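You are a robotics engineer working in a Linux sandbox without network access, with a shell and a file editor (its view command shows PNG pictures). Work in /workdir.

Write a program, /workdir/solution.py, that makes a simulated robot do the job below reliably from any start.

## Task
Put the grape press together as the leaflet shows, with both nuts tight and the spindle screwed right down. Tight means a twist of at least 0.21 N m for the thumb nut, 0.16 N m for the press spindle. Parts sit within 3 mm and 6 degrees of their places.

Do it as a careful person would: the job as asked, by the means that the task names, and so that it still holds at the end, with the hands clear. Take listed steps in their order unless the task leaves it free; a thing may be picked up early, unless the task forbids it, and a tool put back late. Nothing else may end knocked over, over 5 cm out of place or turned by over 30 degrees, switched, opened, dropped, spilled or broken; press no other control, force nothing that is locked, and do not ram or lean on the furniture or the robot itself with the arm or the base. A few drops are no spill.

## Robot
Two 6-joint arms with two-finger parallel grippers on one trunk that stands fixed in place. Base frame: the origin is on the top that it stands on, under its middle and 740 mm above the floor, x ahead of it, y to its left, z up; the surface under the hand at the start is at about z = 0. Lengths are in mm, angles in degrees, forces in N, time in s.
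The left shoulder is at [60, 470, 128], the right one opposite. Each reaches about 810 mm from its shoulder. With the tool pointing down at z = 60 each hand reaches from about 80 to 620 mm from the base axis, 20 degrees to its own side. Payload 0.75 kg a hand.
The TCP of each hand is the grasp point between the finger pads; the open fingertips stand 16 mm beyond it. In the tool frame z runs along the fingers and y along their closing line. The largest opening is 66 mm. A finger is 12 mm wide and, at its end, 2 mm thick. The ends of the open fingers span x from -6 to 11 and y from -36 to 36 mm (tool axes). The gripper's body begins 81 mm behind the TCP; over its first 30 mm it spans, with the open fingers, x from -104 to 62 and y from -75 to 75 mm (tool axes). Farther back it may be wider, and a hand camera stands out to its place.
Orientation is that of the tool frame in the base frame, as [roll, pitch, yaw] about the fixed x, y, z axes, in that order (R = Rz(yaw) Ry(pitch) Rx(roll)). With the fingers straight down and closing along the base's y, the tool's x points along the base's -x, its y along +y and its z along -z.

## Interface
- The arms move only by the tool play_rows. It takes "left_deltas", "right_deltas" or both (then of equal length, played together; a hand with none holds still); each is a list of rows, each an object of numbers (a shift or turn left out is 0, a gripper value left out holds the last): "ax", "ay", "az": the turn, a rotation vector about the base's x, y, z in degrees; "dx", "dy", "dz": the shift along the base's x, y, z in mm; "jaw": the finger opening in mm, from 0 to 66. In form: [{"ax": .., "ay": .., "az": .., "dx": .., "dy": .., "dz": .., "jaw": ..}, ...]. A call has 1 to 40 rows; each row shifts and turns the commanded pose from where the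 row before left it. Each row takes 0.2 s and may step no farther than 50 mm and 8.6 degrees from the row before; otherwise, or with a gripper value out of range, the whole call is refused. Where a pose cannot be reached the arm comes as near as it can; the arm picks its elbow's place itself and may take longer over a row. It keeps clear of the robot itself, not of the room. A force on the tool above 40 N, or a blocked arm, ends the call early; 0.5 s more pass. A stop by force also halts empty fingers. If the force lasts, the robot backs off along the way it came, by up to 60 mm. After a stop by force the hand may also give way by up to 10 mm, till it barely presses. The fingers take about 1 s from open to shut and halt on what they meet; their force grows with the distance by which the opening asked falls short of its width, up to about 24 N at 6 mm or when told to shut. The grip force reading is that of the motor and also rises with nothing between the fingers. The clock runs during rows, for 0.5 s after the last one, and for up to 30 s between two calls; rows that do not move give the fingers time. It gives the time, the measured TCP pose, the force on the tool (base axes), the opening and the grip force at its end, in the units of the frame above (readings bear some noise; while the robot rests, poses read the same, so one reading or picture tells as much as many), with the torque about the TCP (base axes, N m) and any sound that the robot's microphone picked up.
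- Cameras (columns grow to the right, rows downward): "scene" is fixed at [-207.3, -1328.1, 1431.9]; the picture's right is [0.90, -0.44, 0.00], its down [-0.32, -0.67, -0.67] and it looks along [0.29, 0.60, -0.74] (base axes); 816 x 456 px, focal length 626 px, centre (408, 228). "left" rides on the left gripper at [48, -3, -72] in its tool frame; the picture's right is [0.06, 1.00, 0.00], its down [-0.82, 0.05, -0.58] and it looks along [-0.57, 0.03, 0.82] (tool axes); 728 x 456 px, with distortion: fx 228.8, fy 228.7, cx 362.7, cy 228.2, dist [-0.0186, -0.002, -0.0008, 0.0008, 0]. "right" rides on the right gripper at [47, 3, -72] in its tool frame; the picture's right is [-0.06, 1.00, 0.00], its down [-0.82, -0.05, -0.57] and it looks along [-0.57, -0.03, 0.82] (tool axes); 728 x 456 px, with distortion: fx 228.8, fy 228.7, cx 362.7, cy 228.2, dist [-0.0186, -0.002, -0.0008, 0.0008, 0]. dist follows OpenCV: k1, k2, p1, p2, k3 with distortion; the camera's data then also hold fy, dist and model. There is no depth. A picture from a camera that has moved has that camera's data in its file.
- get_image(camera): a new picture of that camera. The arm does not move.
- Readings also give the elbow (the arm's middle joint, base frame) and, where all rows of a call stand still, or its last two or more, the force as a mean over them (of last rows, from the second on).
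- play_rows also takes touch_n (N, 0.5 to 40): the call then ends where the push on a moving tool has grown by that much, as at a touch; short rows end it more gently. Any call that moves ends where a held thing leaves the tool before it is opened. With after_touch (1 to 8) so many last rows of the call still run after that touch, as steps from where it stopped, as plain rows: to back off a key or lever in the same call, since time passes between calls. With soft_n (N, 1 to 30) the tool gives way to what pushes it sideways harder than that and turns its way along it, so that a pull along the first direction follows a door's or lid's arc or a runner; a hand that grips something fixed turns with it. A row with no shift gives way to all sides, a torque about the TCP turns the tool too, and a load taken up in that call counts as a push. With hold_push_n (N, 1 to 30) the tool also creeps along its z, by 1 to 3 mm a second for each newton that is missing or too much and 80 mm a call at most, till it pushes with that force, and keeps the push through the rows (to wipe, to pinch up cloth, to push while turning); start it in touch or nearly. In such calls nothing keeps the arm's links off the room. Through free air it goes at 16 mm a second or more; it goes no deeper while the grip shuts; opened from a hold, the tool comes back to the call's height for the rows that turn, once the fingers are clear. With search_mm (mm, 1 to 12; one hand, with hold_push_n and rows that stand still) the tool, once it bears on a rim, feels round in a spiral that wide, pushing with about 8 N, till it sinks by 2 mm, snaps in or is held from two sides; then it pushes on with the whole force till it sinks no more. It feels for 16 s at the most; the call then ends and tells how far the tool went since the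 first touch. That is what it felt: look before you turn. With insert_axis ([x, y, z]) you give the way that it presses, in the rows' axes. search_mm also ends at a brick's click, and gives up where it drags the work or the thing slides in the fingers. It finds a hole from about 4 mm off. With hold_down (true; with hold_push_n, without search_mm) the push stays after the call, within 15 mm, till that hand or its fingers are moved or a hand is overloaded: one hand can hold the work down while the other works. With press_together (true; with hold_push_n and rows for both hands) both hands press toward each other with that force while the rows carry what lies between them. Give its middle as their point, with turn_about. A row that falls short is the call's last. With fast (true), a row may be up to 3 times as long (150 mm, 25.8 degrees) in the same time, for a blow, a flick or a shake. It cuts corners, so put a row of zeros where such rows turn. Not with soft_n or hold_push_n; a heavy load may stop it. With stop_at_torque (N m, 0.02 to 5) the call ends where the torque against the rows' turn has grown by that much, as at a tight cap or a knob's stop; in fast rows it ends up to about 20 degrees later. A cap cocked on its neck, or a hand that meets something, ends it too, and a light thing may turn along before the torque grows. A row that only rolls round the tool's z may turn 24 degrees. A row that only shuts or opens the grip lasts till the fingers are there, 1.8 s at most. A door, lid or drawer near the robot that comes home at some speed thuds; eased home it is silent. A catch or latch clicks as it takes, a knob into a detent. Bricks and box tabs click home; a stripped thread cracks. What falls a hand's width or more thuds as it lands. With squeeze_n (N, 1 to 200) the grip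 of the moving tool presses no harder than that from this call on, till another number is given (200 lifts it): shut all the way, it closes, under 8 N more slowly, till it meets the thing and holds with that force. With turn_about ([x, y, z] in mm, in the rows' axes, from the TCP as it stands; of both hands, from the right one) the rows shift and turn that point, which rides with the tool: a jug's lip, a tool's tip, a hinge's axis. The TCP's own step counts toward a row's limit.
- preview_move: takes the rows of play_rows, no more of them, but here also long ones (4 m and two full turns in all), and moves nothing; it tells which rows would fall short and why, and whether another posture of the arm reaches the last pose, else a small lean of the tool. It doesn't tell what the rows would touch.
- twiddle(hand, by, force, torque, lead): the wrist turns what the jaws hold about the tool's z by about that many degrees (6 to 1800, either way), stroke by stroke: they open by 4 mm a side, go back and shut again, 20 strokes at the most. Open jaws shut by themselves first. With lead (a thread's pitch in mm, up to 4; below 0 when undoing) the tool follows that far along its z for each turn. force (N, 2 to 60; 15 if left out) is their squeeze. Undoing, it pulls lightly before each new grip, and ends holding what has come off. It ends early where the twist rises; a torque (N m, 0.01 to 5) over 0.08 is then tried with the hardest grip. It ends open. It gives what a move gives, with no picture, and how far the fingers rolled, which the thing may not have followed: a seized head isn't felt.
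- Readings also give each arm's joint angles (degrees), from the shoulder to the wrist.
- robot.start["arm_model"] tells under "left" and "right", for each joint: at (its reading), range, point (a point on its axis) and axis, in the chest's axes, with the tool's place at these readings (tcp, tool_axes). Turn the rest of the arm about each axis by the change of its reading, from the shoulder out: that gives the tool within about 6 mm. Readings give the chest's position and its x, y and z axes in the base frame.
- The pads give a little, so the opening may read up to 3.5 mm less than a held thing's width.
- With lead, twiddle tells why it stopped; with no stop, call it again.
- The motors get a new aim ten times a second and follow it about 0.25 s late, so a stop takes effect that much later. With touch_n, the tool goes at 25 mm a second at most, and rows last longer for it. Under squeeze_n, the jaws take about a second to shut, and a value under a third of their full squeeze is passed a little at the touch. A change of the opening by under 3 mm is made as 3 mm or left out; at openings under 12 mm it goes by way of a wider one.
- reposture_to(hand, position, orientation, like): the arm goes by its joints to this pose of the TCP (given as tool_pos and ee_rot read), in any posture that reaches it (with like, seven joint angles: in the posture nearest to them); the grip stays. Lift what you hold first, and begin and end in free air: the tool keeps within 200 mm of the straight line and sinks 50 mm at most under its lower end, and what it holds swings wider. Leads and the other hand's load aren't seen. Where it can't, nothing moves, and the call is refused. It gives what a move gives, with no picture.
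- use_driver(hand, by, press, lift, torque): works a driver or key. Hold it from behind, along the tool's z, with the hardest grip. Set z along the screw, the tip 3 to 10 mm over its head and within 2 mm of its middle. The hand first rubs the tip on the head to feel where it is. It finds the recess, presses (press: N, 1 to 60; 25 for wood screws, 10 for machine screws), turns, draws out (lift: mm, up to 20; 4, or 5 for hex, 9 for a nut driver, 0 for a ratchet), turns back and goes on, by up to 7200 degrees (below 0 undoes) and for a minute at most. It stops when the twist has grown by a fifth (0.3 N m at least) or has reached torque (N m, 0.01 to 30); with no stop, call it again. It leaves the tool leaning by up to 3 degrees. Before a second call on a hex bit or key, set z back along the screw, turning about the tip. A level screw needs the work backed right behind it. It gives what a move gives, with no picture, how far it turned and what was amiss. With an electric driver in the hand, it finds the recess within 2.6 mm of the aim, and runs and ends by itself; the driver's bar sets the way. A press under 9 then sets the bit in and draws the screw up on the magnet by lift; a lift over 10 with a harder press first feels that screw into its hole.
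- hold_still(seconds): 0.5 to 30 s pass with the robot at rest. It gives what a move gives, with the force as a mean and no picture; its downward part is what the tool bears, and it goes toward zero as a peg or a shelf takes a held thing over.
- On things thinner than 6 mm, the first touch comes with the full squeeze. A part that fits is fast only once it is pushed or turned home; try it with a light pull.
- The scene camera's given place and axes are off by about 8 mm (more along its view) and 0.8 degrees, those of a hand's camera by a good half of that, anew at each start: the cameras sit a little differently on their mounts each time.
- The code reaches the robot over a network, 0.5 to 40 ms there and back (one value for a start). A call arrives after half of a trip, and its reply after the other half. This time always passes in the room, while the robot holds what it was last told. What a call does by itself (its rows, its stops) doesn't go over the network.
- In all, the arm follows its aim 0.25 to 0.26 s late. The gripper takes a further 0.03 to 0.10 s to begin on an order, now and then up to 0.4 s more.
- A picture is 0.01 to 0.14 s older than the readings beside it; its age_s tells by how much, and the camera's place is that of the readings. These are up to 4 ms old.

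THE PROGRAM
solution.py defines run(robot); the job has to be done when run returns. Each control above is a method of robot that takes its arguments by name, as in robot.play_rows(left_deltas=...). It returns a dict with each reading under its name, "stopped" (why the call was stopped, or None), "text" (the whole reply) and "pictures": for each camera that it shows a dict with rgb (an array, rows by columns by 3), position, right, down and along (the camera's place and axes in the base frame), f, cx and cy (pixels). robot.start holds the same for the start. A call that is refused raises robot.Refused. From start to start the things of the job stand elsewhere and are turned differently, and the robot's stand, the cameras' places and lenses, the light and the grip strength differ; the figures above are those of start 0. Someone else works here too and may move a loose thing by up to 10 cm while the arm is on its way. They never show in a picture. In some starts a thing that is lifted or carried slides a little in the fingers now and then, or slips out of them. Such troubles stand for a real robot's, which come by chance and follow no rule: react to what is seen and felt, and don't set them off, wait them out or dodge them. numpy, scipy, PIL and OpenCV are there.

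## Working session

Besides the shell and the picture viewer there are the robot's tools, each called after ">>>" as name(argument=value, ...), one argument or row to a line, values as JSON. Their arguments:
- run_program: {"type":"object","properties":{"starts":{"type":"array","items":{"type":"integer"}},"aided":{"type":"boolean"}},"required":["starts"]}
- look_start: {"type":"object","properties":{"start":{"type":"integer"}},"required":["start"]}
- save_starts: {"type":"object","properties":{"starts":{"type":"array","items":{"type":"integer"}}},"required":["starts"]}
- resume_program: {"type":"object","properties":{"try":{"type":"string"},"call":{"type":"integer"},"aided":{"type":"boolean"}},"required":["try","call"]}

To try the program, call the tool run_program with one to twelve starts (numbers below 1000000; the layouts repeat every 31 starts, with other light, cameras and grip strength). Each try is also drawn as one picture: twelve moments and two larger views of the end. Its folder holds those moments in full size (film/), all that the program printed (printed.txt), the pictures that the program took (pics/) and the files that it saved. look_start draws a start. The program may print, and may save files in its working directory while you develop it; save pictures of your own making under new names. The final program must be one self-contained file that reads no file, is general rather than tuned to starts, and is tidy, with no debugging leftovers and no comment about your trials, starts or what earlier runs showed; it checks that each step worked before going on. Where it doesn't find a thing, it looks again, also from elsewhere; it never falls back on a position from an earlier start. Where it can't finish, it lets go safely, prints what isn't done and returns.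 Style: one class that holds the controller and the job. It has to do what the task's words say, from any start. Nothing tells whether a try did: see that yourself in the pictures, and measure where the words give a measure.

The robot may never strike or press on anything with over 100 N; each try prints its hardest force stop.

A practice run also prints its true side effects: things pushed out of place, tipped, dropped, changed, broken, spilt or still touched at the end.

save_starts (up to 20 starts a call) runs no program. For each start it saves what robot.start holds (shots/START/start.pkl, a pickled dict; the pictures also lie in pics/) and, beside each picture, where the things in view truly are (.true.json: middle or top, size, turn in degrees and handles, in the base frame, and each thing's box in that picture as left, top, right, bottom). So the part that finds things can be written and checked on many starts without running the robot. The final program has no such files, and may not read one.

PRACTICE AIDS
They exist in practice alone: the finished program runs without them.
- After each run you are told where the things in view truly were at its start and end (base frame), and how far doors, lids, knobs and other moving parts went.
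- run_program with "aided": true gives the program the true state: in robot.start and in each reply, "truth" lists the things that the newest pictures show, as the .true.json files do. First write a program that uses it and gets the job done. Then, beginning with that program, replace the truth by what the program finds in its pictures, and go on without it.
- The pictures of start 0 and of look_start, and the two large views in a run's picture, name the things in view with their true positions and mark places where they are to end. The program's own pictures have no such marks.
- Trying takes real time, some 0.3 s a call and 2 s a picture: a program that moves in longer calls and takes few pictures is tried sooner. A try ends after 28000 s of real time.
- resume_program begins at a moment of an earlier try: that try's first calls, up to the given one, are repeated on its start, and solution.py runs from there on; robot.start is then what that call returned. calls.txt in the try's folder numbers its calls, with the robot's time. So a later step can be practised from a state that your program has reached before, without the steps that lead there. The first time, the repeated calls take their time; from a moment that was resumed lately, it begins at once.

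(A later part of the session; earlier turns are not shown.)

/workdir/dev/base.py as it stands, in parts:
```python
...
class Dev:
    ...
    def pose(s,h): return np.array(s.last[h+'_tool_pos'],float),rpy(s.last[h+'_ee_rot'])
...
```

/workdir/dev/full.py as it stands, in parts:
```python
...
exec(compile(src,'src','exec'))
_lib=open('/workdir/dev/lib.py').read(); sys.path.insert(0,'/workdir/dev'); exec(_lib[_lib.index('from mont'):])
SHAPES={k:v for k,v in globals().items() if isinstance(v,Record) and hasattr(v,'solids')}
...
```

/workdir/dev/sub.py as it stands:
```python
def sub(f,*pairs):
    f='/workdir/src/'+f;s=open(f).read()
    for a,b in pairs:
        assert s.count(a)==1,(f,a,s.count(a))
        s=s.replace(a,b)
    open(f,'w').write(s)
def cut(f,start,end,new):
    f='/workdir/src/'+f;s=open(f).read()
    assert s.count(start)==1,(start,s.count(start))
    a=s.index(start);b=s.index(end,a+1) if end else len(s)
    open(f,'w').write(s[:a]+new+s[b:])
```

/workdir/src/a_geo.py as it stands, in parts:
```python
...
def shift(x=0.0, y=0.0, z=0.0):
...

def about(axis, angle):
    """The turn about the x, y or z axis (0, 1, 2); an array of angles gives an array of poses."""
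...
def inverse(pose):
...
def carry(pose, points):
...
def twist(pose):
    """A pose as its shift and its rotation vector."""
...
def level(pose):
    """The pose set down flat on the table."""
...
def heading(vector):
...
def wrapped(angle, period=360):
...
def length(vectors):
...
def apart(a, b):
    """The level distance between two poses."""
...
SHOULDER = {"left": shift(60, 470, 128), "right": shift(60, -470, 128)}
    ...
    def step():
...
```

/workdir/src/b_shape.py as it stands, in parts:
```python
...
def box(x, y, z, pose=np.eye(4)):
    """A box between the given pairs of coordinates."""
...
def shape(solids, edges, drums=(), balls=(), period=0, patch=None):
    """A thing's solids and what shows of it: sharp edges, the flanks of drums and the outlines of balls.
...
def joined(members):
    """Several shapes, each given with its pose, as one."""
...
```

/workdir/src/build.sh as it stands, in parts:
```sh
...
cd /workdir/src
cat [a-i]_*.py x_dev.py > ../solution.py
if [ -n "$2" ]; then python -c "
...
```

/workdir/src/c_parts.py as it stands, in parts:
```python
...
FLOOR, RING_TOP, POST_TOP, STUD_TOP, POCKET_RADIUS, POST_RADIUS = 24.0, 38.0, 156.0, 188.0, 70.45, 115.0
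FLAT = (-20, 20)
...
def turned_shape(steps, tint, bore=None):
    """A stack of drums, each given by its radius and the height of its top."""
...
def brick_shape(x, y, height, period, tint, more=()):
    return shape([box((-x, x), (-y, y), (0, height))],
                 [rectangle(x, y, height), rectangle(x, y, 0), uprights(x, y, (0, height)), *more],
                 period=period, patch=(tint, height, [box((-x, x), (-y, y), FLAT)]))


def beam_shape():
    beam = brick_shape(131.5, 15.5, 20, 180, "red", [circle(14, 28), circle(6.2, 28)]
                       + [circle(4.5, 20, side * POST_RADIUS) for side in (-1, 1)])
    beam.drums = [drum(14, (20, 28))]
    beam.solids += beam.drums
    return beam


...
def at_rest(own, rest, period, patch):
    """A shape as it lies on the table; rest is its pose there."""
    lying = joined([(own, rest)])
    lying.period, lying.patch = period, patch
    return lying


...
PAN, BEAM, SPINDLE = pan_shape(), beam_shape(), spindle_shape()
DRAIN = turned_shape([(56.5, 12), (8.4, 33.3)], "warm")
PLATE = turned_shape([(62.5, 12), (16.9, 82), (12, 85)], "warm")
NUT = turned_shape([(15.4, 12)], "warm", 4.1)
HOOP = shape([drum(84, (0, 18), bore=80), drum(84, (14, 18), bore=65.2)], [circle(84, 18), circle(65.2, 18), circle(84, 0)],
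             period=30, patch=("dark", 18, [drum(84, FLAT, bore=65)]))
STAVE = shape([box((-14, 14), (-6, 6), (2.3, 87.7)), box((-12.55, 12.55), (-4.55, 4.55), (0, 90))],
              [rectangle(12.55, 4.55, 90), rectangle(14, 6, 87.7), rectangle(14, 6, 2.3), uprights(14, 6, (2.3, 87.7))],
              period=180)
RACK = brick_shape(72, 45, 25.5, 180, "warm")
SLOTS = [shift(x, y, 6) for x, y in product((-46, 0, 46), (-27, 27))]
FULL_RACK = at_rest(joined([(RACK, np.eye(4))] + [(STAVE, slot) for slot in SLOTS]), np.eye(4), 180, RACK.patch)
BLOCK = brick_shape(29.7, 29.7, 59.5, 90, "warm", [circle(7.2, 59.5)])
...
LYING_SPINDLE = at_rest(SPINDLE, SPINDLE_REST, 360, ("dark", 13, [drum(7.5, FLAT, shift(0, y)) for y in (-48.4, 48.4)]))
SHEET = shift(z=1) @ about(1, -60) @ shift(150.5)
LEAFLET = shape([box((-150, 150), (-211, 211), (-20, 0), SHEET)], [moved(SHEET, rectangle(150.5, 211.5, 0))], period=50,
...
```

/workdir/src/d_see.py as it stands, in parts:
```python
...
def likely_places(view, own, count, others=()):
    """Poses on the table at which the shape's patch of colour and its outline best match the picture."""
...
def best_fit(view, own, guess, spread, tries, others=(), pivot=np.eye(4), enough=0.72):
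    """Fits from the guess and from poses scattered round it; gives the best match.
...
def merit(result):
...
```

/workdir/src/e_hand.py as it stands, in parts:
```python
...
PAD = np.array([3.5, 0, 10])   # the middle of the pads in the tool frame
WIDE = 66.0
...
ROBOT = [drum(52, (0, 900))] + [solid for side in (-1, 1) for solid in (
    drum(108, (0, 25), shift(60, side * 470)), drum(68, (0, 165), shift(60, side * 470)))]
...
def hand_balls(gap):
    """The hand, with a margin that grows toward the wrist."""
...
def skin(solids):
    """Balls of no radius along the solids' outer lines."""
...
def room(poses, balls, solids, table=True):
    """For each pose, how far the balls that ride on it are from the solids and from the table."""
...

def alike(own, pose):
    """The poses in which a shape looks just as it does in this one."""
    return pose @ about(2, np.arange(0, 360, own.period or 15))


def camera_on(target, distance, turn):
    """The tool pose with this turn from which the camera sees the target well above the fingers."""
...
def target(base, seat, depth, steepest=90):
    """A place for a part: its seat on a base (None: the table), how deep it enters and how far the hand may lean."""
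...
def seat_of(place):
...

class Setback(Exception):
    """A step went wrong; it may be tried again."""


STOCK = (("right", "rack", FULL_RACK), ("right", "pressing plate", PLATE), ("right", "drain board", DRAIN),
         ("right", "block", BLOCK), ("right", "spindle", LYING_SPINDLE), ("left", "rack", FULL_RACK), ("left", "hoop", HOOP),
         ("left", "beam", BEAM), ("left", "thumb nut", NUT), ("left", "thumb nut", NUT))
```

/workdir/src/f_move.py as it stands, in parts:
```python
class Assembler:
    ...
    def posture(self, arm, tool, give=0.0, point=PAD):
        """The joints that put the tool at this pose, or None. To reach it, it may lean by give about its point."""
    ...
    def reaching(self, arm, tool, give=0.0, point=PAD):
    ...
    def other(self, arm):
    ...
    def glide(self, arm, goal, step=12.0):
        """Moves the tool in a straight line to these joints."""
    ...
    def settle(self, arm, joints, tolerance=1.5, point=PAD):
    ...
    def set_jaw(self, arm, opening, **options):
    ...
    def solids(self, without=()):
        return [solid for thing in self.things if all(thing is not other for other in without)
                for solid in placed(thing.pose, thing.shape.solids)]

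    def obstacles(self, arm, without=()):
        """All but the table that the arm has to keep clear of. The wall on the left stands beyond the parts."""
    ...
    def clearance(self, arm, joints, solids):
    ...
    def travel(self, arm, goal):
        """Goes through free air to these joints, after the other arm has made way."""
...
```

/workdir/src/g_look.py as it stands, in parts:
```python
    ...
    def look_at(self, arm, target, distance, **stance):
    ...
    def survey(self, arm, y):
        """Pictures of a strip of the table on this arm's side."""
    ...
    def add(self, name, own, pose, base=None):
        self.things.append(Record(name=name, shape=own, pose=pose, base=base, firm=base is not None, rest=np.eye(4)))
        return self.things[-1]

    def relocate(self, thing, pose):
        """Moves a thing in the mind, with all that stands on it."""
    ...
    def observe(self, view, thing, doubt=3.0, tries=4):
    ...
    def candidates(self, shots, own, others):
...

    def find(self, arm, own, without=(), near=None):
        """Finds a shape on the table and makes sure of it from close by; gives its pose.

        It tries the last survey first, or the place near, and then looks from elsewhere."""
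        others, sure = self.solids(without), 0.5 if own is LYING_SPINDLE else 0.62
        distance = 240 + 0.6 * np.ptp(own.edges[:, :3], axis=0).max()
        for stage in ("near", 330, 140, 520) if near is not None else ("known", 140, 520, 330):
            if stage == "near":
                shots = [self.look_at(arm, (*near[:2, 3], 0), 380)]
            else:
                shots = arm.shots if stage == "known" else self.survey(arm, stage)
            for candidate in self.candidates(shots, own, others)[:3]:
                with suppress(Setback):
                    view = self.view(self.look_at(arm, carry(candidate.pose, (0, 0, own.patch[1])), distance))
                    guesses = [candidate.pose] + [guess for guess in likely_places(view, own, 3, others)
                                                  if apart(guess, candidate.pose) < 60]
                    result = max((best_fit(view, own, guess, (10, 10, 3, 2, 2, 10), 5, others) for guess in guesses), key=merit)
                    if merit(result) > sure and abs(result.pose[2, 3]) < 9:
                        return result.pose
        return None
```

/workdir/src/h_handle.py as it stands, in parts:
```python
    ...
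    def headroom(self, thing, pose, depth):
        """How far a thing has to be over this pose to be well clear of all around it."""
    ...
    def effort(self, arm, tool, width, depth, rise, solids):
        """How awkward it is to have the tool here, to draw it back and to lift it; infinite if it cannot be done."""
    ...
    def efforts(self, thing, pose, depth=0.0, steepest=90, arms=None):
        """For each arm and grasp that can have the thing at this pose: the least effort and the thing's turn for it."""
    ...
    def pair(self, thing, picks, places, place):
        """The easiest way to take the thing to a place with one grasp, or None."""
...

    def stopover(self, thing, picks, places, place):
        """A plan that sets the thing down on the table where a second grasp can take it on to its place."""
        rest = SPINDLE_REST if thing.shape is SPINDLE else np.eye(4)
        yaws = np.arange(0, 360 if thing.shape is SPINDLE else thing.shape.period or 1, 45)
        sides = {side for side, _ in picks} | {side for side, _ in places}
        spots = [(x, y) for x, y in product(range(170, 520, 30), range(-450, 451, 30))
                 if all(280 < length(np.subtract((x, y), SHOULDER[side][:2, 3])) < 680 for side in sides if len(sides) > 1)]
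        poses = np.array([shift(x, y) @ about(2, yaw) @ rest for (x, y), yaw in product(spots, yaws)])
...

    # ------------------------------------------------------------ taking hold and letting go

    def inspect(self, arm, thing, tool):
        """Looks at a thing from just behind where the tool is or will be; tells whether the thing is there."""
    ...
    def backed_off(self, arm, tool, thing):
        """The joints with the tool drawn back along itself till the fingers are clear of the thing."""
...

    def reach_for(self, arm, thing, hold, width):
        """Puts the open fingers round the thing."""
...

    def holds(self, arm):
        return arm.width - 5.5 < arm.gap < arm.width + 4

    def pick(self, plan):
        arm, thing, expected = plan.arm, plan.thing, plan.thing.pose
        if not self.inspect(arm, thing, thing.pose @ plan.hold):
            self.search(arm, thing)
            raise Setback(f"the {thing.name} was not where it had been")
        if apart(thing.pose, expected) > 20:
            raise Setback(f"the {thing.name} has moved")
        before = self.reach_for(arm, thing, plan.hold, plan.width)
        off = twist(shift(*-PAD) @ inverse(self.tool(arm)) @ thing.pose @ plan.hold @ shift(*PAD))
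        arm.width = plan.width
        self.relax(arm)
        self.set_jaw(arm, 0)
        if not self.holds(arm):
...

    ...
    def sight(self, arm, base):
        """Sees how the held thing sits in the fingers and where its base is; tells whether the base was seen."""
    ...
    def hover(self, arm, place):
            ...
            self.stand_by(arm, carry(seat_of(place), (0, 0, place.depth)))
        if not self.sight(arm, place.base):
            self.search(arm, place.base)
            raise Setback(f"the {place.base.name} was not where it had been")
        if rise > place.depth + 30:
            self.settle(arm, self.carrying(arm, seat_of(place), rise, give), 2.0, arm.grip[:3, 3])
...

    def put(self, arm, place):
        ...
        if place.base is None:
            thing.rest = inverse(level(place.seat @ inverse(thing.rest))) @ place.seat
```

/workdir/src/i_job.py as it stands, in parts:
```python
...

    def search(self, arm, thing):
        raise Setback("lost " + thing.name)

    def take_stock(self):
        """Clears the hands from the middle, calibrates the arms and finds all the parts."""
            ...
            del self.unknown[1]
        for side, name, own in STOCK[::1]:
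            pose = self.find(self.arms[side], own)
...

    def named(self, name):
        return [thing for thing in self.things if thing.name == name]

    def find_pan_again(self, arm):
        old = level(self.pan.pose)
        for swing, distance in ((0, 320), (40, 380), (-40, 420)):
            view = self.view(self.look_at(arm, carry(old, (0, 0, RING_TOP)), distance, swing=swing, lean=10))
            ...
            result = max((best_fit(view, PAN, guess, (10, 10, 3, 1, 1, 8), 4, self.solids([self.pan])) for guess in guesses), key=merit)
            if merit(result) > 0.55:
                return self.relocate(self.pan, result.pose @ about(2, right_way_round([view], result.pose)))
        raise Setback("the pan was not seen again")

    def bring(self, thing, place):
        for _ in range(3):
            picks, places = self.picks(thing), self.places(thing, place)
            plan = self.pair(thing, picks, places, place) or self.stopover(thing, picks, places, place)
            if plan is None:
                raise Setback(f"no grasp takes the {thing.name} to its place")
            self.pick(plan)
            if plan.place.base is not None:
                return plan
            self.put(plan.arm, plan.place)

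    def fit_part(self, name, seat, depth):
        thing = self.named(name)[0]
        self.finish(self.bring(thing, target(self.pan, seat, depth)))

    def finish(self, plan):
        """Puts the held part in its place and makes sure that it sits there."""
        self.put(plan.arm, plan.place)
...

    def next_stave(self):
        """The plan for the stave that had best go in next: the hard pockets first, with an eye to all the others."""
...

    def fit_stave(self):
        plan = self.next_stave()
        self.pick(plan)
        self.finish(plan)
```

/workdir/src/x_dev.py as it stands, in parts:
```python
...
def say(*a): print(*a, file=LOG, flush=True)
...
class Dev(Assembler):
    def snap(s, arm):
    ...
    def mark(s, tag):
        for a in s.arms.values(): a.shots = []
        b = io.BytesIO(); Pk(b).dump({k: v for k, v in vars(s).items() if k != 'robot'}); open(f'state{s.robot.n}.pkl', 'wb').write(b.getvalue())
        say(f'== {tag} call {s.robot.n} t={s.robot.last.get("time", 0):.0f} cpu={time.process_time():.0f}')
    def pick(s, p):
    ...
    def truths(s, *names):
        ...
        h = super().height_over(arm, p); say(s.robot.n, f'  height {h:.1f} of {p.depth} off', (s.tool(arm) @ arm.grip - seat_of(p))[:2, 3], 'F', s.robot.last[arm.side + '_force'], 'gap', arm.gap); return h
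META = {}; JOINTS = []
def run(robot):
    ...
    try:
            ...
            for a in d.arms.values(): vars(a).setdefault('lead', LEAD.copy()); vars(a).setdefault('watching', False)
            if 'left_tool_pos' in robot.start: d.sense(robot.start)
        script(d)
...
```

View /workdir/start0/pics/000_scene.png

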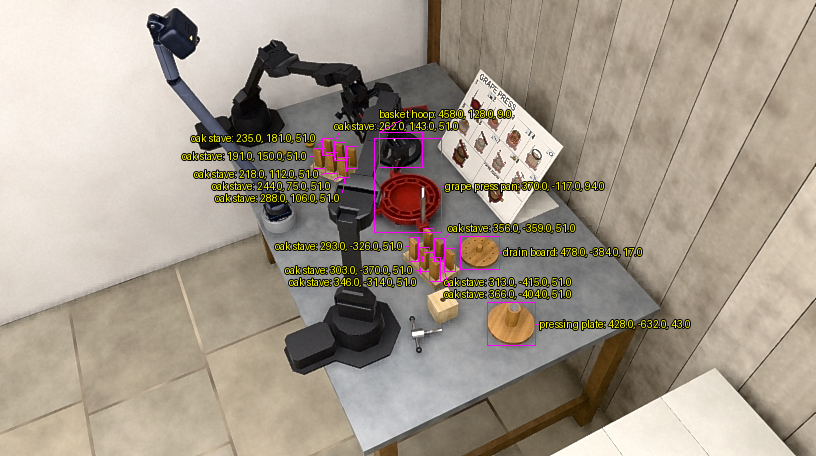

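```bash
cd /workdir/dev; cat > /workdir/tmp/e1.py <<'EOF'
import sys; sys.path.insert(0,'/workdir/dev')
from sub import *
sub('c_parts.py',("NUT = turned_shape([(15.4, 12)], \"warm\", 4.1)","NUT = turned_shape([(15.1, 14)], \"warm\", 4.1)"),
 ("brick_shape(131.5, 15.5, 20,","brick_shape(131.8, 15.8, 20,"))
cut('g_look.py','    def find(self',None,'''    def nearest_arm(self, pose):
        return self.arms["left" if pose[1, 3] > 0 else "right"]

    def outlooks(self, arm, first):
        """Sets of pictures in which to search: the first ones, then strips of the table, from this arm's side on."""
        yield from first
        for side, y in product((arm, self.other(arm)), (330, 140, 520)):
            yield self.survey(side, y)

    def confirm(self, own, guess, others):
        """Looks closely at a shape that seems to be on the table; gives its pose if it is there."""
        distance = 240 + 0.6 * np.ptp(own.edges[:, :3], axis=0).max()
        with suppress(Setback):
            view = self.view(self.look_at(self.nearest_arm(guess), carry(guess, (0, 0, own.patch[1])), distance))
            guesses = [guess] + [place for place in likely_places(view, own, 3, others) if apart(place, guess) < 60]
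            result = max((best_fit(view, own, place, (10, 10, 3, 2, 2, 10), 5, others) for place in guesses), key=merit)
            if merit(result) > (0.5 if own is LYING_SPINDLE else 0.6) and abs(result.pose[2, 3]) < 9:
                return result.pose
        return None

    def find(self, arm, looks, first, without=()):
        """Finds one of these shapes on the table, most likely on this arm's side; gives the shape and its pose."""
        others = self.solids(without)
        for shots in self.outlooks(arm, first):
            found = [(merit(result) + 0.1 * (self.nearest_arm(result.pose) is arm), own, result.pose)
                     for own in looks for result in self.candidates(shots, own, others)]
            for _, own, guess in sorted(found, key=lambda item: -item[0])[:3]:
                if (pose := self.confirm(own, guess, others)) is not None:
                    return own, pose
        return None, None
''')
sub('g_look.py',('''        self.things.append(Record(name=name, shape=own, pose=pose, base=base, firm=base is not None, rest=np.eye(4)))
''','''        self.things.append(Record(name=name, shape=own, pose=pose, base=base, firm=base is not None, rest=np.eye(4), lost=False))
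'''))
sub('f_move.py',('''for thing in self.things if all(thing is not other for other in without)
''','''for thing in self.things if not thing.lost and all(thing is not other for other in without)
'''))
EOF
python /workdir/tmp/e1.py; grep -n "pick\b\|moved\|  gap" ../runs/016_start0/log.txt | head -8; sed -n 1,12p ../runs/016_start0/log.txt | cut -c1-200; cat ../runs/022_start0/printed.txt | head; ls ../runs/022_start0 | head -80 | tr '\n' ' '; sed -n '/^8[2-9]\|^9/p' ../runs/022_start0/trace.txt | cut -c1-200
```

```text
75:151 pick drain board right at [ 482.5 -386.1   -0.7] w 17 tilt 2 cost 0.1 to [ 384.  -112.    24.5]
77:164   gap 16.9
92:192 pick stave left at [242.2 182.5   8.4] w 12 tilt 24 cost 5.5 to [394.3 -42.2  24.7]
95:203   gap 11.0
107:228 pick stave right at [ 369.8 -405.3    6.2] w 28 tilt 10 cost 3.5 to [ 374.3 -181.6   25.2]
110:243   gap 27.1
121:257 pick stave right at [ 316.8 -416.6    6.6] w 12 tilt 1 cost 1.0 to [449.2 -85.7  24.4]
124:265   gap 11.0
1 reposture_to  | 
3 reposture_to  | 
pan [ 387.8 -117.7    0. ] -95
leaflet [ 600.5 -133.3    2.2] 2
rack [ 333.6 -366.     0.3] -78
stave [ 297.5 -326.8    6.5] -78
stave [ 350.3 -315.4    6.1] -78
stave [ 307.3 -371.7    6.5] -78
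stave [ 360.  -360.3    6.1] -78
stave [ 317.  -416.7    6.6] -78
stave [ 369.8 -405.3    6.2] -78
pressing plate [ 430.  -635.1   -0.9] 7
FAILED 93 Setback('the grip on the drain board failed')
calls.txt film film.png joints.pkl log.txt meta.pkl pics printed.txt solution.py state82.pkl state93.pkl trace.txt v10.png v12.png v14.png v17.png v19.png v21.png v23.png v26.png v28.png v30.png v32.png v34.png v36.png v38.png v40.png v42.png v45.png v47.png v49.png v51.png v53.png v55.png v57.png v59.png v61.png v63.png v65.png v67.png v69.png v72.png v74.png v76.png v78.png v8.png v80.png v82.png v85.png 9 play_ l 5 d [ 68.4   1.   17.5   0.  -19.    0.5] p [259.1 329.7 327.8] q [ 35.  -18.9  90.1   0.2 108.6  35. ] F [-4.7, 1.8, -4.6] T [0.06, 0.19, -0.03] g 66.0 0.0 
83 play_ l 11 d [167.1 180.4 114.   -7.1  -7.   60. ] p [280.9 417.  296.5] q [ 11.5 -21.7  98.8   2.3 105.7  -0.5] F [0.9, -0.9, -4.8] T [-0.11, -0.14, 0.01] g 66.0 0.1 
84 play_ r 12 d [ 223.2   37.2 -179.6    1.9    0.6   -0.5] p [ 503.5 -383.1  117.4] q [10.3 21.3 82.   1.9 78.  -5.4] F [-9.5, -0.6, -1.3] T [-0.09, 0.26, 0.01] g 66.0 0.1 
86 play_ r 1 d [0 0 0 0 0 0] p [ 504.3 -383.   117.4] q [10.2 21.3 82.   1.9 77.8 -5.5] F [-6.7, -0.9, 1.1] T [-0.12, 0.27, 0.03] g 35.0 0.0 
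87 play_ r 5 d [-26.3  -2.5 -51.9  -0.5  -1.8  -0.5] p [ 480.3 -387.9   55.1] q [10.4 20.6 95.8  1.6 64.2 -4.9] F [10.7, 1.6, -1.4] T [-0.01, 0.29, 0.02] g 35.0 0.0 
88 play_ r 1 d [ 0.   0.4  2.   0.1 -0.3  0.1] p [ 480.3 -386.6   56.7] q [10.6 20.2 96.   1.4 63.8 -4.6] F [11.2, 1.7, 0.0] T [-0.04, 0.28, 0.0] g 35.0 0.1 
89 play_ r 6 d [ -1.3   0.9 -38.5  -0.4   1.7   0.1] p [ 480.9 -385.2   32.8] q [10.9 22.4 97.6  1.2 60.  -4.2] F [1.4, 0.6, 3.9] T [-0.01, 0.3, -0.03] g 35.0 0.1 
90 play_ r 1 d [ 3.8 -0.1  8.4  0.1 -1.1 -0.3] p [ 480.8 -384.9   32.7] q [10.9 22.5 97.6  1.3 60.  -4.2] F [-5.2, -1.0, -1.6] T [-0.03, -0.18, 0.0] g 35.0 0.1 
91 play_ r 1 d [0 0 0 0 0 0] p [ 481.3 -384.8   32.8] q [10.9 22.4 97.6  1.2 59.9 -4.2] F [0.7, 0.1, 0.3] T [0.03, 0.25, 0.0] g 0.0 18.7 
92 play_ r 1 d [0 0 0 0 0 0] p [ 481.2 -384.7   32.8] q [10.9 22.4 97.6  1.3 59.9 -4.3] F [-3.8, 0.7, -1.0] T [-0.03, -0.19, 0.01] g 27.1 0.0 
93 play_ r 5 d [ 1.3 -2.3 34.   0.2 -1.1 -0.3] p [ 480.1 -386.4   56.5] q [10.8 20.2 96.   1.1 63.9 -3.9] F [-0.5, 0.1, -5.7] T [0.09, -0.28, -0.02] g 27.1 0.0 
```

```bash
cd /workdir/dev; cat > /workdir/tmp/e1.py <<'EOF'
import sys; sys.path.insert(0,'/workdir/dev')
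from sub import *
sub('b_shape.py',("""period=period,
                  patch=patch)""","""period=period,
                  patch=patch, rest=np.eye(4))"""))
sub('c_parts.py',("    lying.period, lying.patch = period, patch\n","    lying.period, lying.patch, lying.rest = period, patch, rest\n"),
("""SHEET = shift""","""LYING_STAVES = [at_rest(STAVE, shift(z=z) @ about(2, yaw) @ about(axis, 90) @ shift(z=-45), 180,
                        ("warm", 2 * z, [box((-45, 45), (-y, y), FLAT)])) for axis, yaw, y, z in ((0, 90, 14, 6), (1, 0, 6, 14))]
SHEET = shift"""))
sub('e_hand.py',('''def alike(own, pose):
    """The poses in which a shape looks just as it does in this one."""
    return pose @ about(2, np.arange(0, 360, own.period or 15))


''',''),
('''STOCK = (("right", "rack", FULL_RACK), ("right", "pressing plate", PLATE), ("right", "drain board", DRAIN),
         ("right", "block", BLOCK), ("right", "spindle", LYING_SPINDLE), ("left", "rack", FULL_RACK), ("left", "hoop", HOOP),
         ("left", "beam", BEAM), ("left", "thumb nut", NUT), ("left", "thumb nut", NUT))''',
'''def looks_of(own):
    """The ways in which a loose shape may lie on the table."""
    return LYING_STAVES if own is STAVE else [LYING_SPINDLE] if own is SPINDLE else [own]


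STOCK = (("right", "rack", RACK), ("left", "rack", RACK), ("left", "hoop", HOOP), ("left", "beam", BEAM),
         ("left", "thumb nut", NUT), ("left", "thumb nut", NUT), ("right", "pressing plate", PLATE),
         ("right", "block", BLOCK), ("right", "spindle", SPINDLE), ("right", "drain board", DRAIN))'''))
cut('h_handle.py','    def stopover(self','    # ------------------------------------------------------------ taking hold','''    def resting_places(self, thing, sides):
        """Places where the thing can be put down for a while in reach of these arms, the best first."""
        if thing.shape is STAVE:
            slots = [target(rack, slot, 19.5) for rack in self.named("rack") for slot in SLOTS]
            slots = [slot for slot in slots if all(other is thing or apart(other.pose, seat_of(slot)) > 15 for other in self.named("stave"))]
            return sorted(slots, key=lambda slot: apart(seat_of(slot), thing.pose))
        yaws = np.arange(0, 360 if thing.shape is SPINDLE else thing.shape.period or 1, 45)
        spots = [(x, y) for x, y in product(range(170, 520, 30), range(-510, 451, 30))
                 if all(240 < length(np.subtract((x, y), SHOULDER[side][:2, 3])) < 680 for side in sides)]
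        poses = np.array([shift(x, y) @ about(2, yaw) @ looks_of(thing.shape)[0].rest for (x, y), yaw in product(spots, yaws)])
        space = room(poses, skin(thing.shape.solids)[::3], self.solids([thing]) + ROBOT, table=False)
        reach = np.max([np.abs(length(poses[:, :2, 3] - SHOULDER[side][:2, 3]) - 420) for side in sides], axis=0)
        order = np.argsort(reach / 6 - np.minimum(space, 60) + self.random.uniform(0, 15, len(poses)))
        return [target(None, pose, 0) for pose in poses[order[space[order] > 22][:40]]]

    def stopover(self, thing, picks, places, place):
        """A plan that sets the thing down where a second grasp can take it on to its place."""
        sides, plans = {side for side, _ in picks} | {side for side, _ in places}, []
        for stop in self.resting_places(thing, sides) if picks and places else ():
            there = self.efforts(thing, seat_of(stop), stop.depth, arms=[self.arms[side] for side in sides])
            first, second = self.pair(thing, picks, there, stop), self.pair(thing, there, places, place)
            if first and second:
                first.cost += second.cost
                plans.append(first)
            if len(plans) == 4:
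                break
        return min(plans, key=lambda plan: plan.cost, default=None)

''')
cut('h_handle.py','    def reach_for(self','    def holds(self','''    def approach(self, arm, thing, hold, width):
        """Brings the open fingers to just short of the thing."""
        tool, solids = thing.pose @ hold, self.obstacles(arm, [thing])
        self.set_jaw(arm, next((width + more for more in (18, 14, 11) if room(tool, hand_balls(width + more), solids, table=False) > 4
                                and room(tool, hand_balls(width + more), []) > 0.5), width + 8))
        before = self.backed_off(arm, tool, thing)
        self.travel(arm, before)
        self.settle(arm, before, 2.0)

    def last_look(self, arm, thing):
        """Tells whether the thing is still before the fingers, and betters its pose."""
        result = best_fit(self.view(self.snap(arm)), thing.shape, thing.pose, (1.5, 1.5, 1, 0.7, 0.7, 1.5), 6, self.solids([thing]),
                          enough=0.55)
        if there := result.match > 0.42:
            thing.pose = result.pose
        return there

    def reach_round(self, arm, thing, hold):
        """Puts the open fingers round the thing; gives the joints that they came from."""
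        tool, before = thing.pose @ hold, arm.joints
        goal = self.reaching(arm, tool, 3)
        self.glide(arm, goal, 8)
        self.settle(arm, goal, 1.3)
        if length(carry(self.tool(arm), PAD) - carry(tool, PAD)) > 4.5:
            self.glide(arm, before)
            raise Setback(f"the fingers did not get round the {thing.name}")
        return before

''')
cut('h_handle.py','    def pick(self','        off = twist(shift(*-PAD)','''    def pick(self, plan):
        arm, thing, expected = plan.arm, plan.thing, plan.thing.pose
        for _ in range(2):
            if not self.inspect(arm, thing, thing.pose @ plan.hold):
                self.search(thing)
            if apart(thing.pose, expected) > 15 or length(twist(inverse(expected) @ thing.pose)[3:]) > 12:
                raise Setback(f"the {thing.name} has moved")
            self.approach(arm, thing, plan.hold, plan.width)
            if self.last_look(arm, thing):
                break
        before = self.reach_round(arm, thing, plan.hold)
''')
sub('h_handle.py',('''        if not self.sight(arm, place.base):
            self.search(arm, place.base)
            raise Setback(f"the {place.base.name} was not where it had been")
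''','''        if not self.sight(arm, place.base):
            place.base.lost = True
            raise Setback(f"the {place.base.name} is not where it was")
'''),
('''            thing.rest = inverse(level(place.seat @ inverse(thing.rest))) @ place.seat
''','''            thing.rest = looks_of(thing.shape)[0].rest
'''))
cut('i_job.py','    def search(self','    def take_stock','''    def stock_rack(self, rack):
        """Sees which of the rack's staves still stand in it; the others are lost."""
        view = self.view(self.look_at(self.nearest_arm(rack.pose), carry(rack.pose, (0, 0, 60)), 270))
        self.observe(view, rack)
        for stave in self.named("stave"):
            if stave.base is rack and best_fit(view, STAVE, stave.pose, (1, 1, 3, 2, 2, 2), 8, self.solids([stave])).match < 0.35:
                stave.base, stave.firm, stave.lost = None, False, True

    def search(self, thing):
        """Finds a thing again that was moved or has fallen."""
        if thing is self.pan:
            return self.find_pan_again()
        if thing.base is not None and thing.base is not self.pan and not thing.lost:
            self.search(thing.base)
            return self.stock_rack(thing.base)
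        members = [member for member in self.things if member.base is thing]
        looks = looks_of(thing.shape)
        if members:
            looks = [at_rest(joined([(member.shape, inverse(thing.pose) @ member.pose) for member in [thing] + members]),
                             np.eye(4), 360, thing.shape.patch)]
        arm, thing.lost = self.nearest_arm(thing.pose), True
        near = ([self.look_at(arm, (*thing.pose[:2, 3], 0), 380, swing=swing)] for swing in (0, 50))
        own, pose = self.find(arm, looks, near, members)
        if own is None:
            raise Setback(f"the {thing.name} was not found")
        turn = heading((inverse(thing.pose) @ pose @ own.rest)[:, 0])
        alike = about(2, wrapped(turn, own.period or 1) - turn) if own is thing.shape else np.eye(4)
        self.relocate(thing, pose @ own.rest @ alike)
        thing.base, thing.rest, thing.lost = None, own.rest, False

    def rise(self, arm):
        """Takes the hand out of a tight spot."""
        if self.clearance(arm, arm.joints, self.obstacles(arm)) < 12:
            tool = self.tool(arm)
            for way in (50, 35, 20):
                if (joints := self.posture(arm, shift(z=way) @ tool if arm.held else tool @ shift(z=-way), 8)) is not None:
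                    self.glide(arm, joints, 8)
                    break

    def set_aside(self, arm):
        """Puts down what the hand holds."""
        thing, options = arm.held, []
        thing.pose = self.tool(arm) @ arm.grip
        for place in self.resting_places(thing, [arm.side])[:15]:
            rise, solids = self.headroom(thing, seat_of(place), place.depth), self.obstacles(arm)
            for turn in range(0, 360, thing.shape.period or 15):
                tool = seat_of(place) @ about(2, turn) @ inverse(arm.grip)
                options.append((self.effort(arm, tool, arm.width, place.depth, rise, solids) + len(options) / 50,
                                target(place.base, place.seat @ about(2, turn), place.depth)))
        cost, place = min(options, key=lambda option: option[0], default=(np.inf, None))
        if cost == np.inf:
            raise Setback(f"there is no place to put the {thing.name} down")
        self.put(arm, place)

    def recover(self):
        """After a setback: frees the hands and finds what is lost."""
        for arm in self.arms.values():
            arm.watching = False
            if arm.held and not self.holds(arm):
                arm.held.pose, arm.held.lost, arm.held = self.tool(arm) @ arm.grip, True, None
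            self.rise(arm)
        for arm in self.arms.values():
            if arm.held:
                self.set_aside(arm)
        for thing in self.things:
            if thing.lost:
                self.set_jaw(self.nearest_arm(thing.pose), WIDE)
                self.search(thing)

''')
cut('i_job.py','        for side, name, own in STOCK','    def named','''        for side, name, own in STOCK:
            arm = self.arms[side]
            look, pose = self.find(arm, [FULL_RACK] if own is RACK else looks_of(own), (arm.shots, self.other(arm).shots))
            if look is None:
                raise Setback(f"the {name} was not found")
            thing = self.add(name, own, pose @ look.rest)
            thing.rest = look.rest
            for slot in SLOTS if own is RACK else ():
                self.add("stave", STAVE, pose @ slot, thing)
        del self.unknown[0]

''')
sub('i_job.py',('''    def find_pan_again(self, arm):
        old = level(self.pan.pose)
''','''    def find_pan_again(self):
        old, arm = level(self.pan.pose), self.nearest_arm(self.pan.pose)
'''),('''            if merit(result) > 0.55:
                return''','''            if merit(result) > 0.55:
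                self.pan.lost = False
                return'''))
cut('i_job.py','    def bring(self','    def finish(self','''    def bring(self, thing, place):
        """Picks the thing up for this place, by way of a stopover if need be; gives the plan."""
        for _ in range(3):
            picks, places = self.picks(thing), self.places(thing, place)
            plan = self.pair(thing, picks, places, place) or self.stopover(thing, picks, places, place)
            if plan is None:
                break
            self.pick(plan)
            if plan.place.base is self.pan:
                return plan
            self.put(plan.arm, plan.place)
        raise Setback(f"no grasp takes the {thing.name} to its place")

    def fit_part(self, name, seat, depth):
        self.finish(self.bring(self.named(name)[0], target(self.pan, seat, depth)))

''')
cut('i_job.py','    def fit_stave(self',None,'''    def fit_stave(self):
        plan = self.next_stave()
        self.pick(plan)
        if plan.place.base is self.pan:
            self.finish(plan)
        else:
            self.put(plan.arm, plan.place)

    def fitted(self, name):
        return all(thing.base is self.pan and thing.firm for thing in self.named(name))

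    def work(self, steps):
        """Does the steps in their order, each till its parts are fitted."""
        setbacks, shaken = 0, False
        while shaken or (step := next((step for name, step in steps if not self.fitted(name)), None)):
            try:
                self.recover() if shaken else step()
                shaken = False
            except Setback as setback:
                print(f"Setback: {setback}.")
                setbacks, shaken = setbacks + 1, True
                if setbacks > MOST_SETBACKS:
                    raise
''')
sub('e_hand.py',('class Setback','MOST_SETBACKS = 30\n\n\nclass Setback'))
sub('x_dev.py',("META = {}; JOINTS = []","""    def recover(s):
        say(s.robot.n, 'RECOVER'); s.mark('trouble'); s.robot.get_image(camera='scene') if s.robot.start.get('truth') else None; s.truths('')
        super().recover(); s.mark('recovered')
    def finish(s, p):
        super().finish(p); s.mark(p.thing.name)
META = {}; JOINTS = []
_print = print
def print(*a, **k):
    if 'file' not in k: say('!!', *a)
    _print(*a, **k)"""),
("            if 'left_tool_pos' in robot.start","            for t in d.things: vars(t).setdefault('lost', False)\n            if 'left_tool_pos' in robot.start"),
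("        for a in s.arms.values(): a.shots = []\n","        for a in s.arms.values(): a.shots = []\n        pickle.dump((META, FITS), open('meta.pkl', 'wb'))\n"),
("s.robot.get_image(camera='scene') if s.robot.start.get('truth') else None; s.truths('')","s.scene()"),
("    def finish(s, p):","""    def scene(s, *names):
        if s.robot.start.get('truth') is not None:
            cv2.imwrite(f'scene{s.robot.n + 1}.png', s.robot.get_image(camera='scene')['pictures']['scene']['rgb'][..., ::-1]); s.truths(*names)
    def finish(s, p):"""))
EOF
python /workdir/tmp/e1.py
cat > ../src/s1.py <<'EOF'
MOST_SETBACKS = 5
def script(d):
    d.take_stock(); d.mark('stock'); CUR.n = 1
    quick = abs(d.pan.pose[1, 3] + 115) < 12 and abs(d.pan.pose[0, 3] - 382) < 15 and abs(heading(d.pan.pose[:, 0]) + 95) < 4
    steps = [('drain board', lambda: d.fit_part('drain board', shift(z=FLOOR), 14)), ('stave', d.fit_stave),
             ('hoop', lambda: d.fit_part('hoop', shift(z=100) @ about(2, 15), 14)),
             ('pressing plate', lambda: d.fit_part('pressing plate', shift(z=57.3), 10 if quick else 61)),
             ('beam', lambda: d.fit_part('beam', shift(z=POST_TOP), STUD_TOP - POST_TOP))]
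    d.work(steps[:1] + steps[3:] if quick else steps)
EOF
cd ../src; ./build.sh s1.py && echo ok; python ../dev/lay.py
```

```text
ok
{'name': 'grape press pan', 'centre': [370.0, -117.0, 94.0], 'size': [262.0, 222.0, 188.0], 'yaw': -95.0, 'tilt': 0, 'foot_top_z': [0.0, 188.0], 'box': [94, 74, 361, 294]}
0 [ 380. -118.] -95 centre [669, 476] posts [([390.0, -3.0], [577, 572]), ([370.0, -232.0], [768, 391])]
1 [ 364. -124.] 82 centre [667, 461] posts [([348.0, -237.0], [764, 370]), ([380.0, -10.0], [577, 561])]
2 [288.  31.] -175 centre [495, 550] posts [([402.0, 41.0], [549, 615]), ([173.0, 21.0], [463, 504])]
3 [308.  71.] 179 centre [470, 595] posts [([423.0, 69.0], [541, 650]), ([193.0, 73.0], [419, 559])]
4 [391.   4.] -11 centre [572, 578] posts [([278.0, 26.0], [495, 542]), ([504.0, -18.0], [660, 633])]
5 [400.  91.] 175 centre [509, 656] posts [([515.0, 81.0], [598, 714]), ([286.0, 101.0], [432, 614])]
6 [287. -53.] 12 centre [570, 475] posts [([174.0, -77.0], [559, 409]), ([399.0, -29.0], [604, 556])]
7 [ 423. -108.] 87 centre [683, 512] posts [([417.0, -223.0], [780, 434]), ([429.0, 6.0], [593, 603])]
8 [ 424. -126.] 88 centre [698, 501] posts [([420.0, -241.0], [797, 427]), ([428.0, -11.0], [605, 589])]
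9 [ 299. -155.] -179 centre [669, 396] posts [([414.0, -153.0], [717, 475]), ([184.0, -157.0], [639, 337])]
10 [384.  39.] -90 centre [539, 603] posts [([384.0, 154.0], [453, 703]), ([384.0, -76.0], [635, 510])]
11 [331.  77.] 172 centre [477, 610] posts [([444.0, 61.0], [561, 656]), ([217.0, 93.0], [408, 585])]
12 [341. -66.] -5 centre [605, 492] posts [([226.0, -56.0], [552, 446]), ([455.0, -76.0], [674, 558])]
13 [357. -37.] -91 centre [588, 525] posts [([359.0, 78.0], [493, 624]), ([355.0, -152.0], [689, 434])]
14 [324. -14.] -168 centre [551, 527] posts [([437.0, 10.0], [594, 610]), ([212.0, -38.0], [530, 458])]
15 [ 266. -112.] -10 centre [617, 413] posts [([152.0, -92.0], [570, 389]), ([379.0, -132.0], [681, 465])]
```

>>> run_program(
  starts=[1,0,31],
  aided=true,
)

```text
start 1: the program ran to its end; ended at 1178 s after 942 calls; force stops 0; side effects: none; picture: runs/023_start1/film.png
truly, at the start (base frame, mm): grape press pan middle [374.0, -125.0, 94.0], turned 82.0 degrees; drain board middle [425.0, -418.0, 17.0], turned 122.0 degrees; oak stave middle [193.0, 156.0, 51.0], turned -75.0 degrees; oak stave middle [205.0, 112.0, 51.0], turned -75.0 degrees; oak stave middle [217.0, 67.0, 51.0], turned -75.0 degrees; oak stave middle [245.0, 170.0, 51.0], turned -75.0 degrees; oak stave middle [257.0, 126.0, 51.0], turned -75.0 degrees; oak stave middle [269.0, 82.0, 51.0], turned -75.0 degrees; oak stave middle [243.0, -315.0, 51.0], turned -87.0 degrees; oak stave middle [245.0, -361.0, 51.0], turned -87.0 degrees; oak stave middle [248.0, -407.0, 51.0], turned -87.0 degrees; oak stave middle [297.0, -312.0, 51.0], turned -87.0 degrees; oak stave middle [299.0, -358.0, 51.0], turned -87.0 degrees; oak stave middle [302.0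, -404.0, 51.0], turned -87.0 degrees; basket hoop middle [458.0, 133.0, 9.0], turned 9.0 degrees; pressing plate middle [458.0, -614.0, 43.0], turned -178.0 degrees
truly, at the end (base frame, mm): grape press pan middle [374.0, -125.0, 94.0], turned 82.0 degrees; drain board middle [363.0, -124.0, 41.0], turned 160.0 degrees; oak stave middle [294.0, -114.0, 69.0], turned -98.0 degrees; oak stave middle [336.0, -59.0, 69.0], turned -157.0 degrees; oak stave middle [405.0, -68.0, 69.0], turned -39.0 degrees; oak stave middle [298.0, -151.0, 69.0], turned 112.0 degrees; oak stave middle [307.0, -81.0, 69.0], turned -128.0 degrees; oak stave middle [320.0, -180.0, 69.0], turned 142.0 degrees; oak stave middle [390.0, -189.0, 69.0], turned -156.0 degrees; oak stave middle [427.0, -97.0, 69.0], turned 112.0 degrees; oak stave middle [353.0, -193.0, 69.0], turned 173.0 degrees; oak stave middle [432.0, -133.0, 69.0], turned -98.0 degrees; oak stave middle [418.0, -167.0, 69.0], turned -127.0 degrees; oak stave middle [373.0, -54.0, 69.0], turned -8.0 degrees; basket hoop middle [458.0, 133.0, 9.0], turned 9.0 degrees; pressing plate middle [458.0, -614.0, 43.0], turned -178.0 degrees
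Setback: the stave does not sit in its place.
Setback: the stave does not go in.
Setback: the stave does not sit in its place.
FAILED 942 ValueError('expected a matrix (2-D array), got a 1 array')

start 0: the program ran to its end; ended at 396 s after 266 calls; force stops 0; side effects: none; picture: runs/023_start0/film.png
truly, at the start (base frame, mm): grape press pan middle [370.0, -117.0, 94.0], turned -95.0 degrees; drain board middle [478.0, -384.0, 17.0], turned 18.0 degrees; oak stave middle [191.0, 150.0, 51.0], turned -55.0 degrees; oak stave middle [218.0, 112.0, 51.0], turned -55.0 degrees; oak stave middle [244.0, 75.0, 51.0], turned -55.0 degrees; oak stave middle [235.0, 181.0, 51.0], turned -55.0 degrees; oak stave middle [262.0, 143.0, 51.0], turned -55.0 degrees; oak stave middle [288.0, 106.0, 51.0], turned -55.0 degrees; oak stave middle [293.0, -326.0, 51.0], turned -78.0 degrees; oak stave middle [303.0, -370.0, 51.0], turned -78.0 degrees; oak stave middle [313.0, -415.0, 51.0], turned -78.0 degrees; oak stave middle [346.0, -314.0, 51.0], turned -78.0 degrees; oak stave middle [356.0, -359.0, 51.0], turned -78.0 degrees; oak stave middle [366.0, -404.0, 51.0], turned -78.0 degrees; basket hoop middle [458.0, 128.0, 9.0], turned -90.0 degrees; pressing plate middle [428.0, -632.0, 43.0], turned 34.0 degrees
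truly, at the end (base frame, mm): grape press pan middle [370.0, -117.0, 94.0], turned -95.0 degrees; drain board middle [381.0, -118.0, 41.0], turned 45.0 degrees; oak stave middle [191.0, 150.0, 51.0], turned -55.0 degrees; oak stave middle [218.0, 112.0, 51.0], turned -55.0 degrees; oak stave middle [244.0, 75.0, 51.0], turned -55.0 degrees; oak stave middle [235.0, 181.0, 51.0], turned -55.0 degrees; oak stave middle [262.0, 143.0, 51.0], turned -55.0 degrees; oak stave middle [288.0, 106.0, 51.0], turned -55.0 degrees; oak stave middle [293.0, -326.0, 51.0], turned -78.0 degrees; oak stave middle [303.0, -370.0, 51.0], turned -78.0 degrees; oak stave middle [313.0, -415.0, 51.0], turned -78.0 degrees; oak stave middle [346.0, -314.0, 51.0], turned -78.0 degrees; oak stave middle [356.0, -359.0, 51.0], turned -78.0 degrees; oak stave middle [366.0, -404.0, 51.0], turned -78.0 degrees; basket hoop middle [458.0, 128.0, 9.0], turned -90.0 degrees; pressing plate middle [379.0, -120.0, 83.0], turned 93.0 degrees
Setback: the pressing plate does not sit in its place.
Setback: the pressing plate does not sit in its place.
Setback: the pressing plate does not sit in its place.
Setback: the pressing plate does not sit in its place.
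Setback: the pressing plate does not sit in its place.
Setback: the pressing plate does not sit in its place.
FAILED 266 Setback('the pressing plate does not sit in its place')

start 31: the program ran to its end; ended at 379 s after 243 calls; force stops 0; side effects: none; picture: runs/023_start31/film.png
truly, at the start (base frame, mm): grape press pan middle [370.0, -117.0, 94.0], turned -95.0 degrees; drain board middle [478.0, -384.0, 17.0], turned 18.0 degrees; oak stave middle [191.0, 150.0, 51.0], turned -55.0 degrees; oak stave middle [218.0, 112.0, 51.0], turned -55.0 degrees; oak stave middle [244.0, 75.0, 51.0], turned -55.0 degrees; oak stave middle [235.0, 181.0, 51.0], turned -55.0 degrees; oak stave middle [262.0, 143.0, 51.0], turned -55.0 degrees; oak stave middle [288.0, 106.0, 51.0], turned -55.0 degrees; oak stave middle [293.0, -326.0, 51.0], turned -78.0 degrees; oak stave middle [303.0, -370.0, 51.0], turned -78.0 degrees; oak stave middle [313.0, -415.0, 51.0], turned -78.0 degrees; oak stave middle [346.0, -314.0, 51.0], turned -78.0 degrees; oak stave middle [356.0, -359.0, 51.0], turned -78.0 degrees; oak stave middle [366.0, -404.0, 51.0], turned -78.0 degrees; basket hoop middle [458.0, 128.0, 9.0], turned -90.0 degrees; pressing plate middle [428.0, -632.0, 43.0], turned 34.0 degrees
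truly, at the end (base frame, mm): grape press pan middle [370.0, -117.0, 94.0], turned -95.0 degrees; drain board middle [380.0, -119.0, 41.0], turned 43.0 degrees; oak stave middle [191.0, 150.0, 51.0], turned -55.0 degrees; oak stave middle [218.0, 112.0, 51.0], turned -55.0 degrees; oak stave middle [244.0, 75.0, 51.0], turned -55.0 degrees; oak stave middle [235.0, 181.0, 51.0], turned -55.0 degrees; oak stave middle [262.0, 143.0, 51.0], turned -55.0 degrees; oak stave middle [288.0, 106.0, 51.0], turned -55.0 degrees; oak stave middle [293.0, -326.0, 51.0], turned -78.0 degrees; oak stave middle [303.0, -370.0, 51.0], turned -78.0 degrees; oak stave middle [313.0, -415.0, 51.0], turned -78.0 degrees; oak stave middle [346.0, -314.0, 51.0], turned -78.0 degrees; oak stave middle [356.0, -359.0, 51.0], turned -78.0 degrees; oak stave middle [366.0, -404.0, 51.0], turned -78.0 degrees; basket hoop middle [458.0, 128.0, 9.0], turned -90.0 degrees; pressing plate middle [382.0, -117.0, 83.0], turned 89.0 degrees
Setback: the pressing plate does not sit in its place.
Setback: the pressing plate does not sit in its place.
Setback: the fingers did not get round the pressing plate.
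Setback: the pressing plate does not sit in its place.
Setback: the pressing plate does not sit in its place.
Setback: the pressing plate does not sit in its place.
FAILED 243 Setback('the pressing plate does not sit in its place')
```

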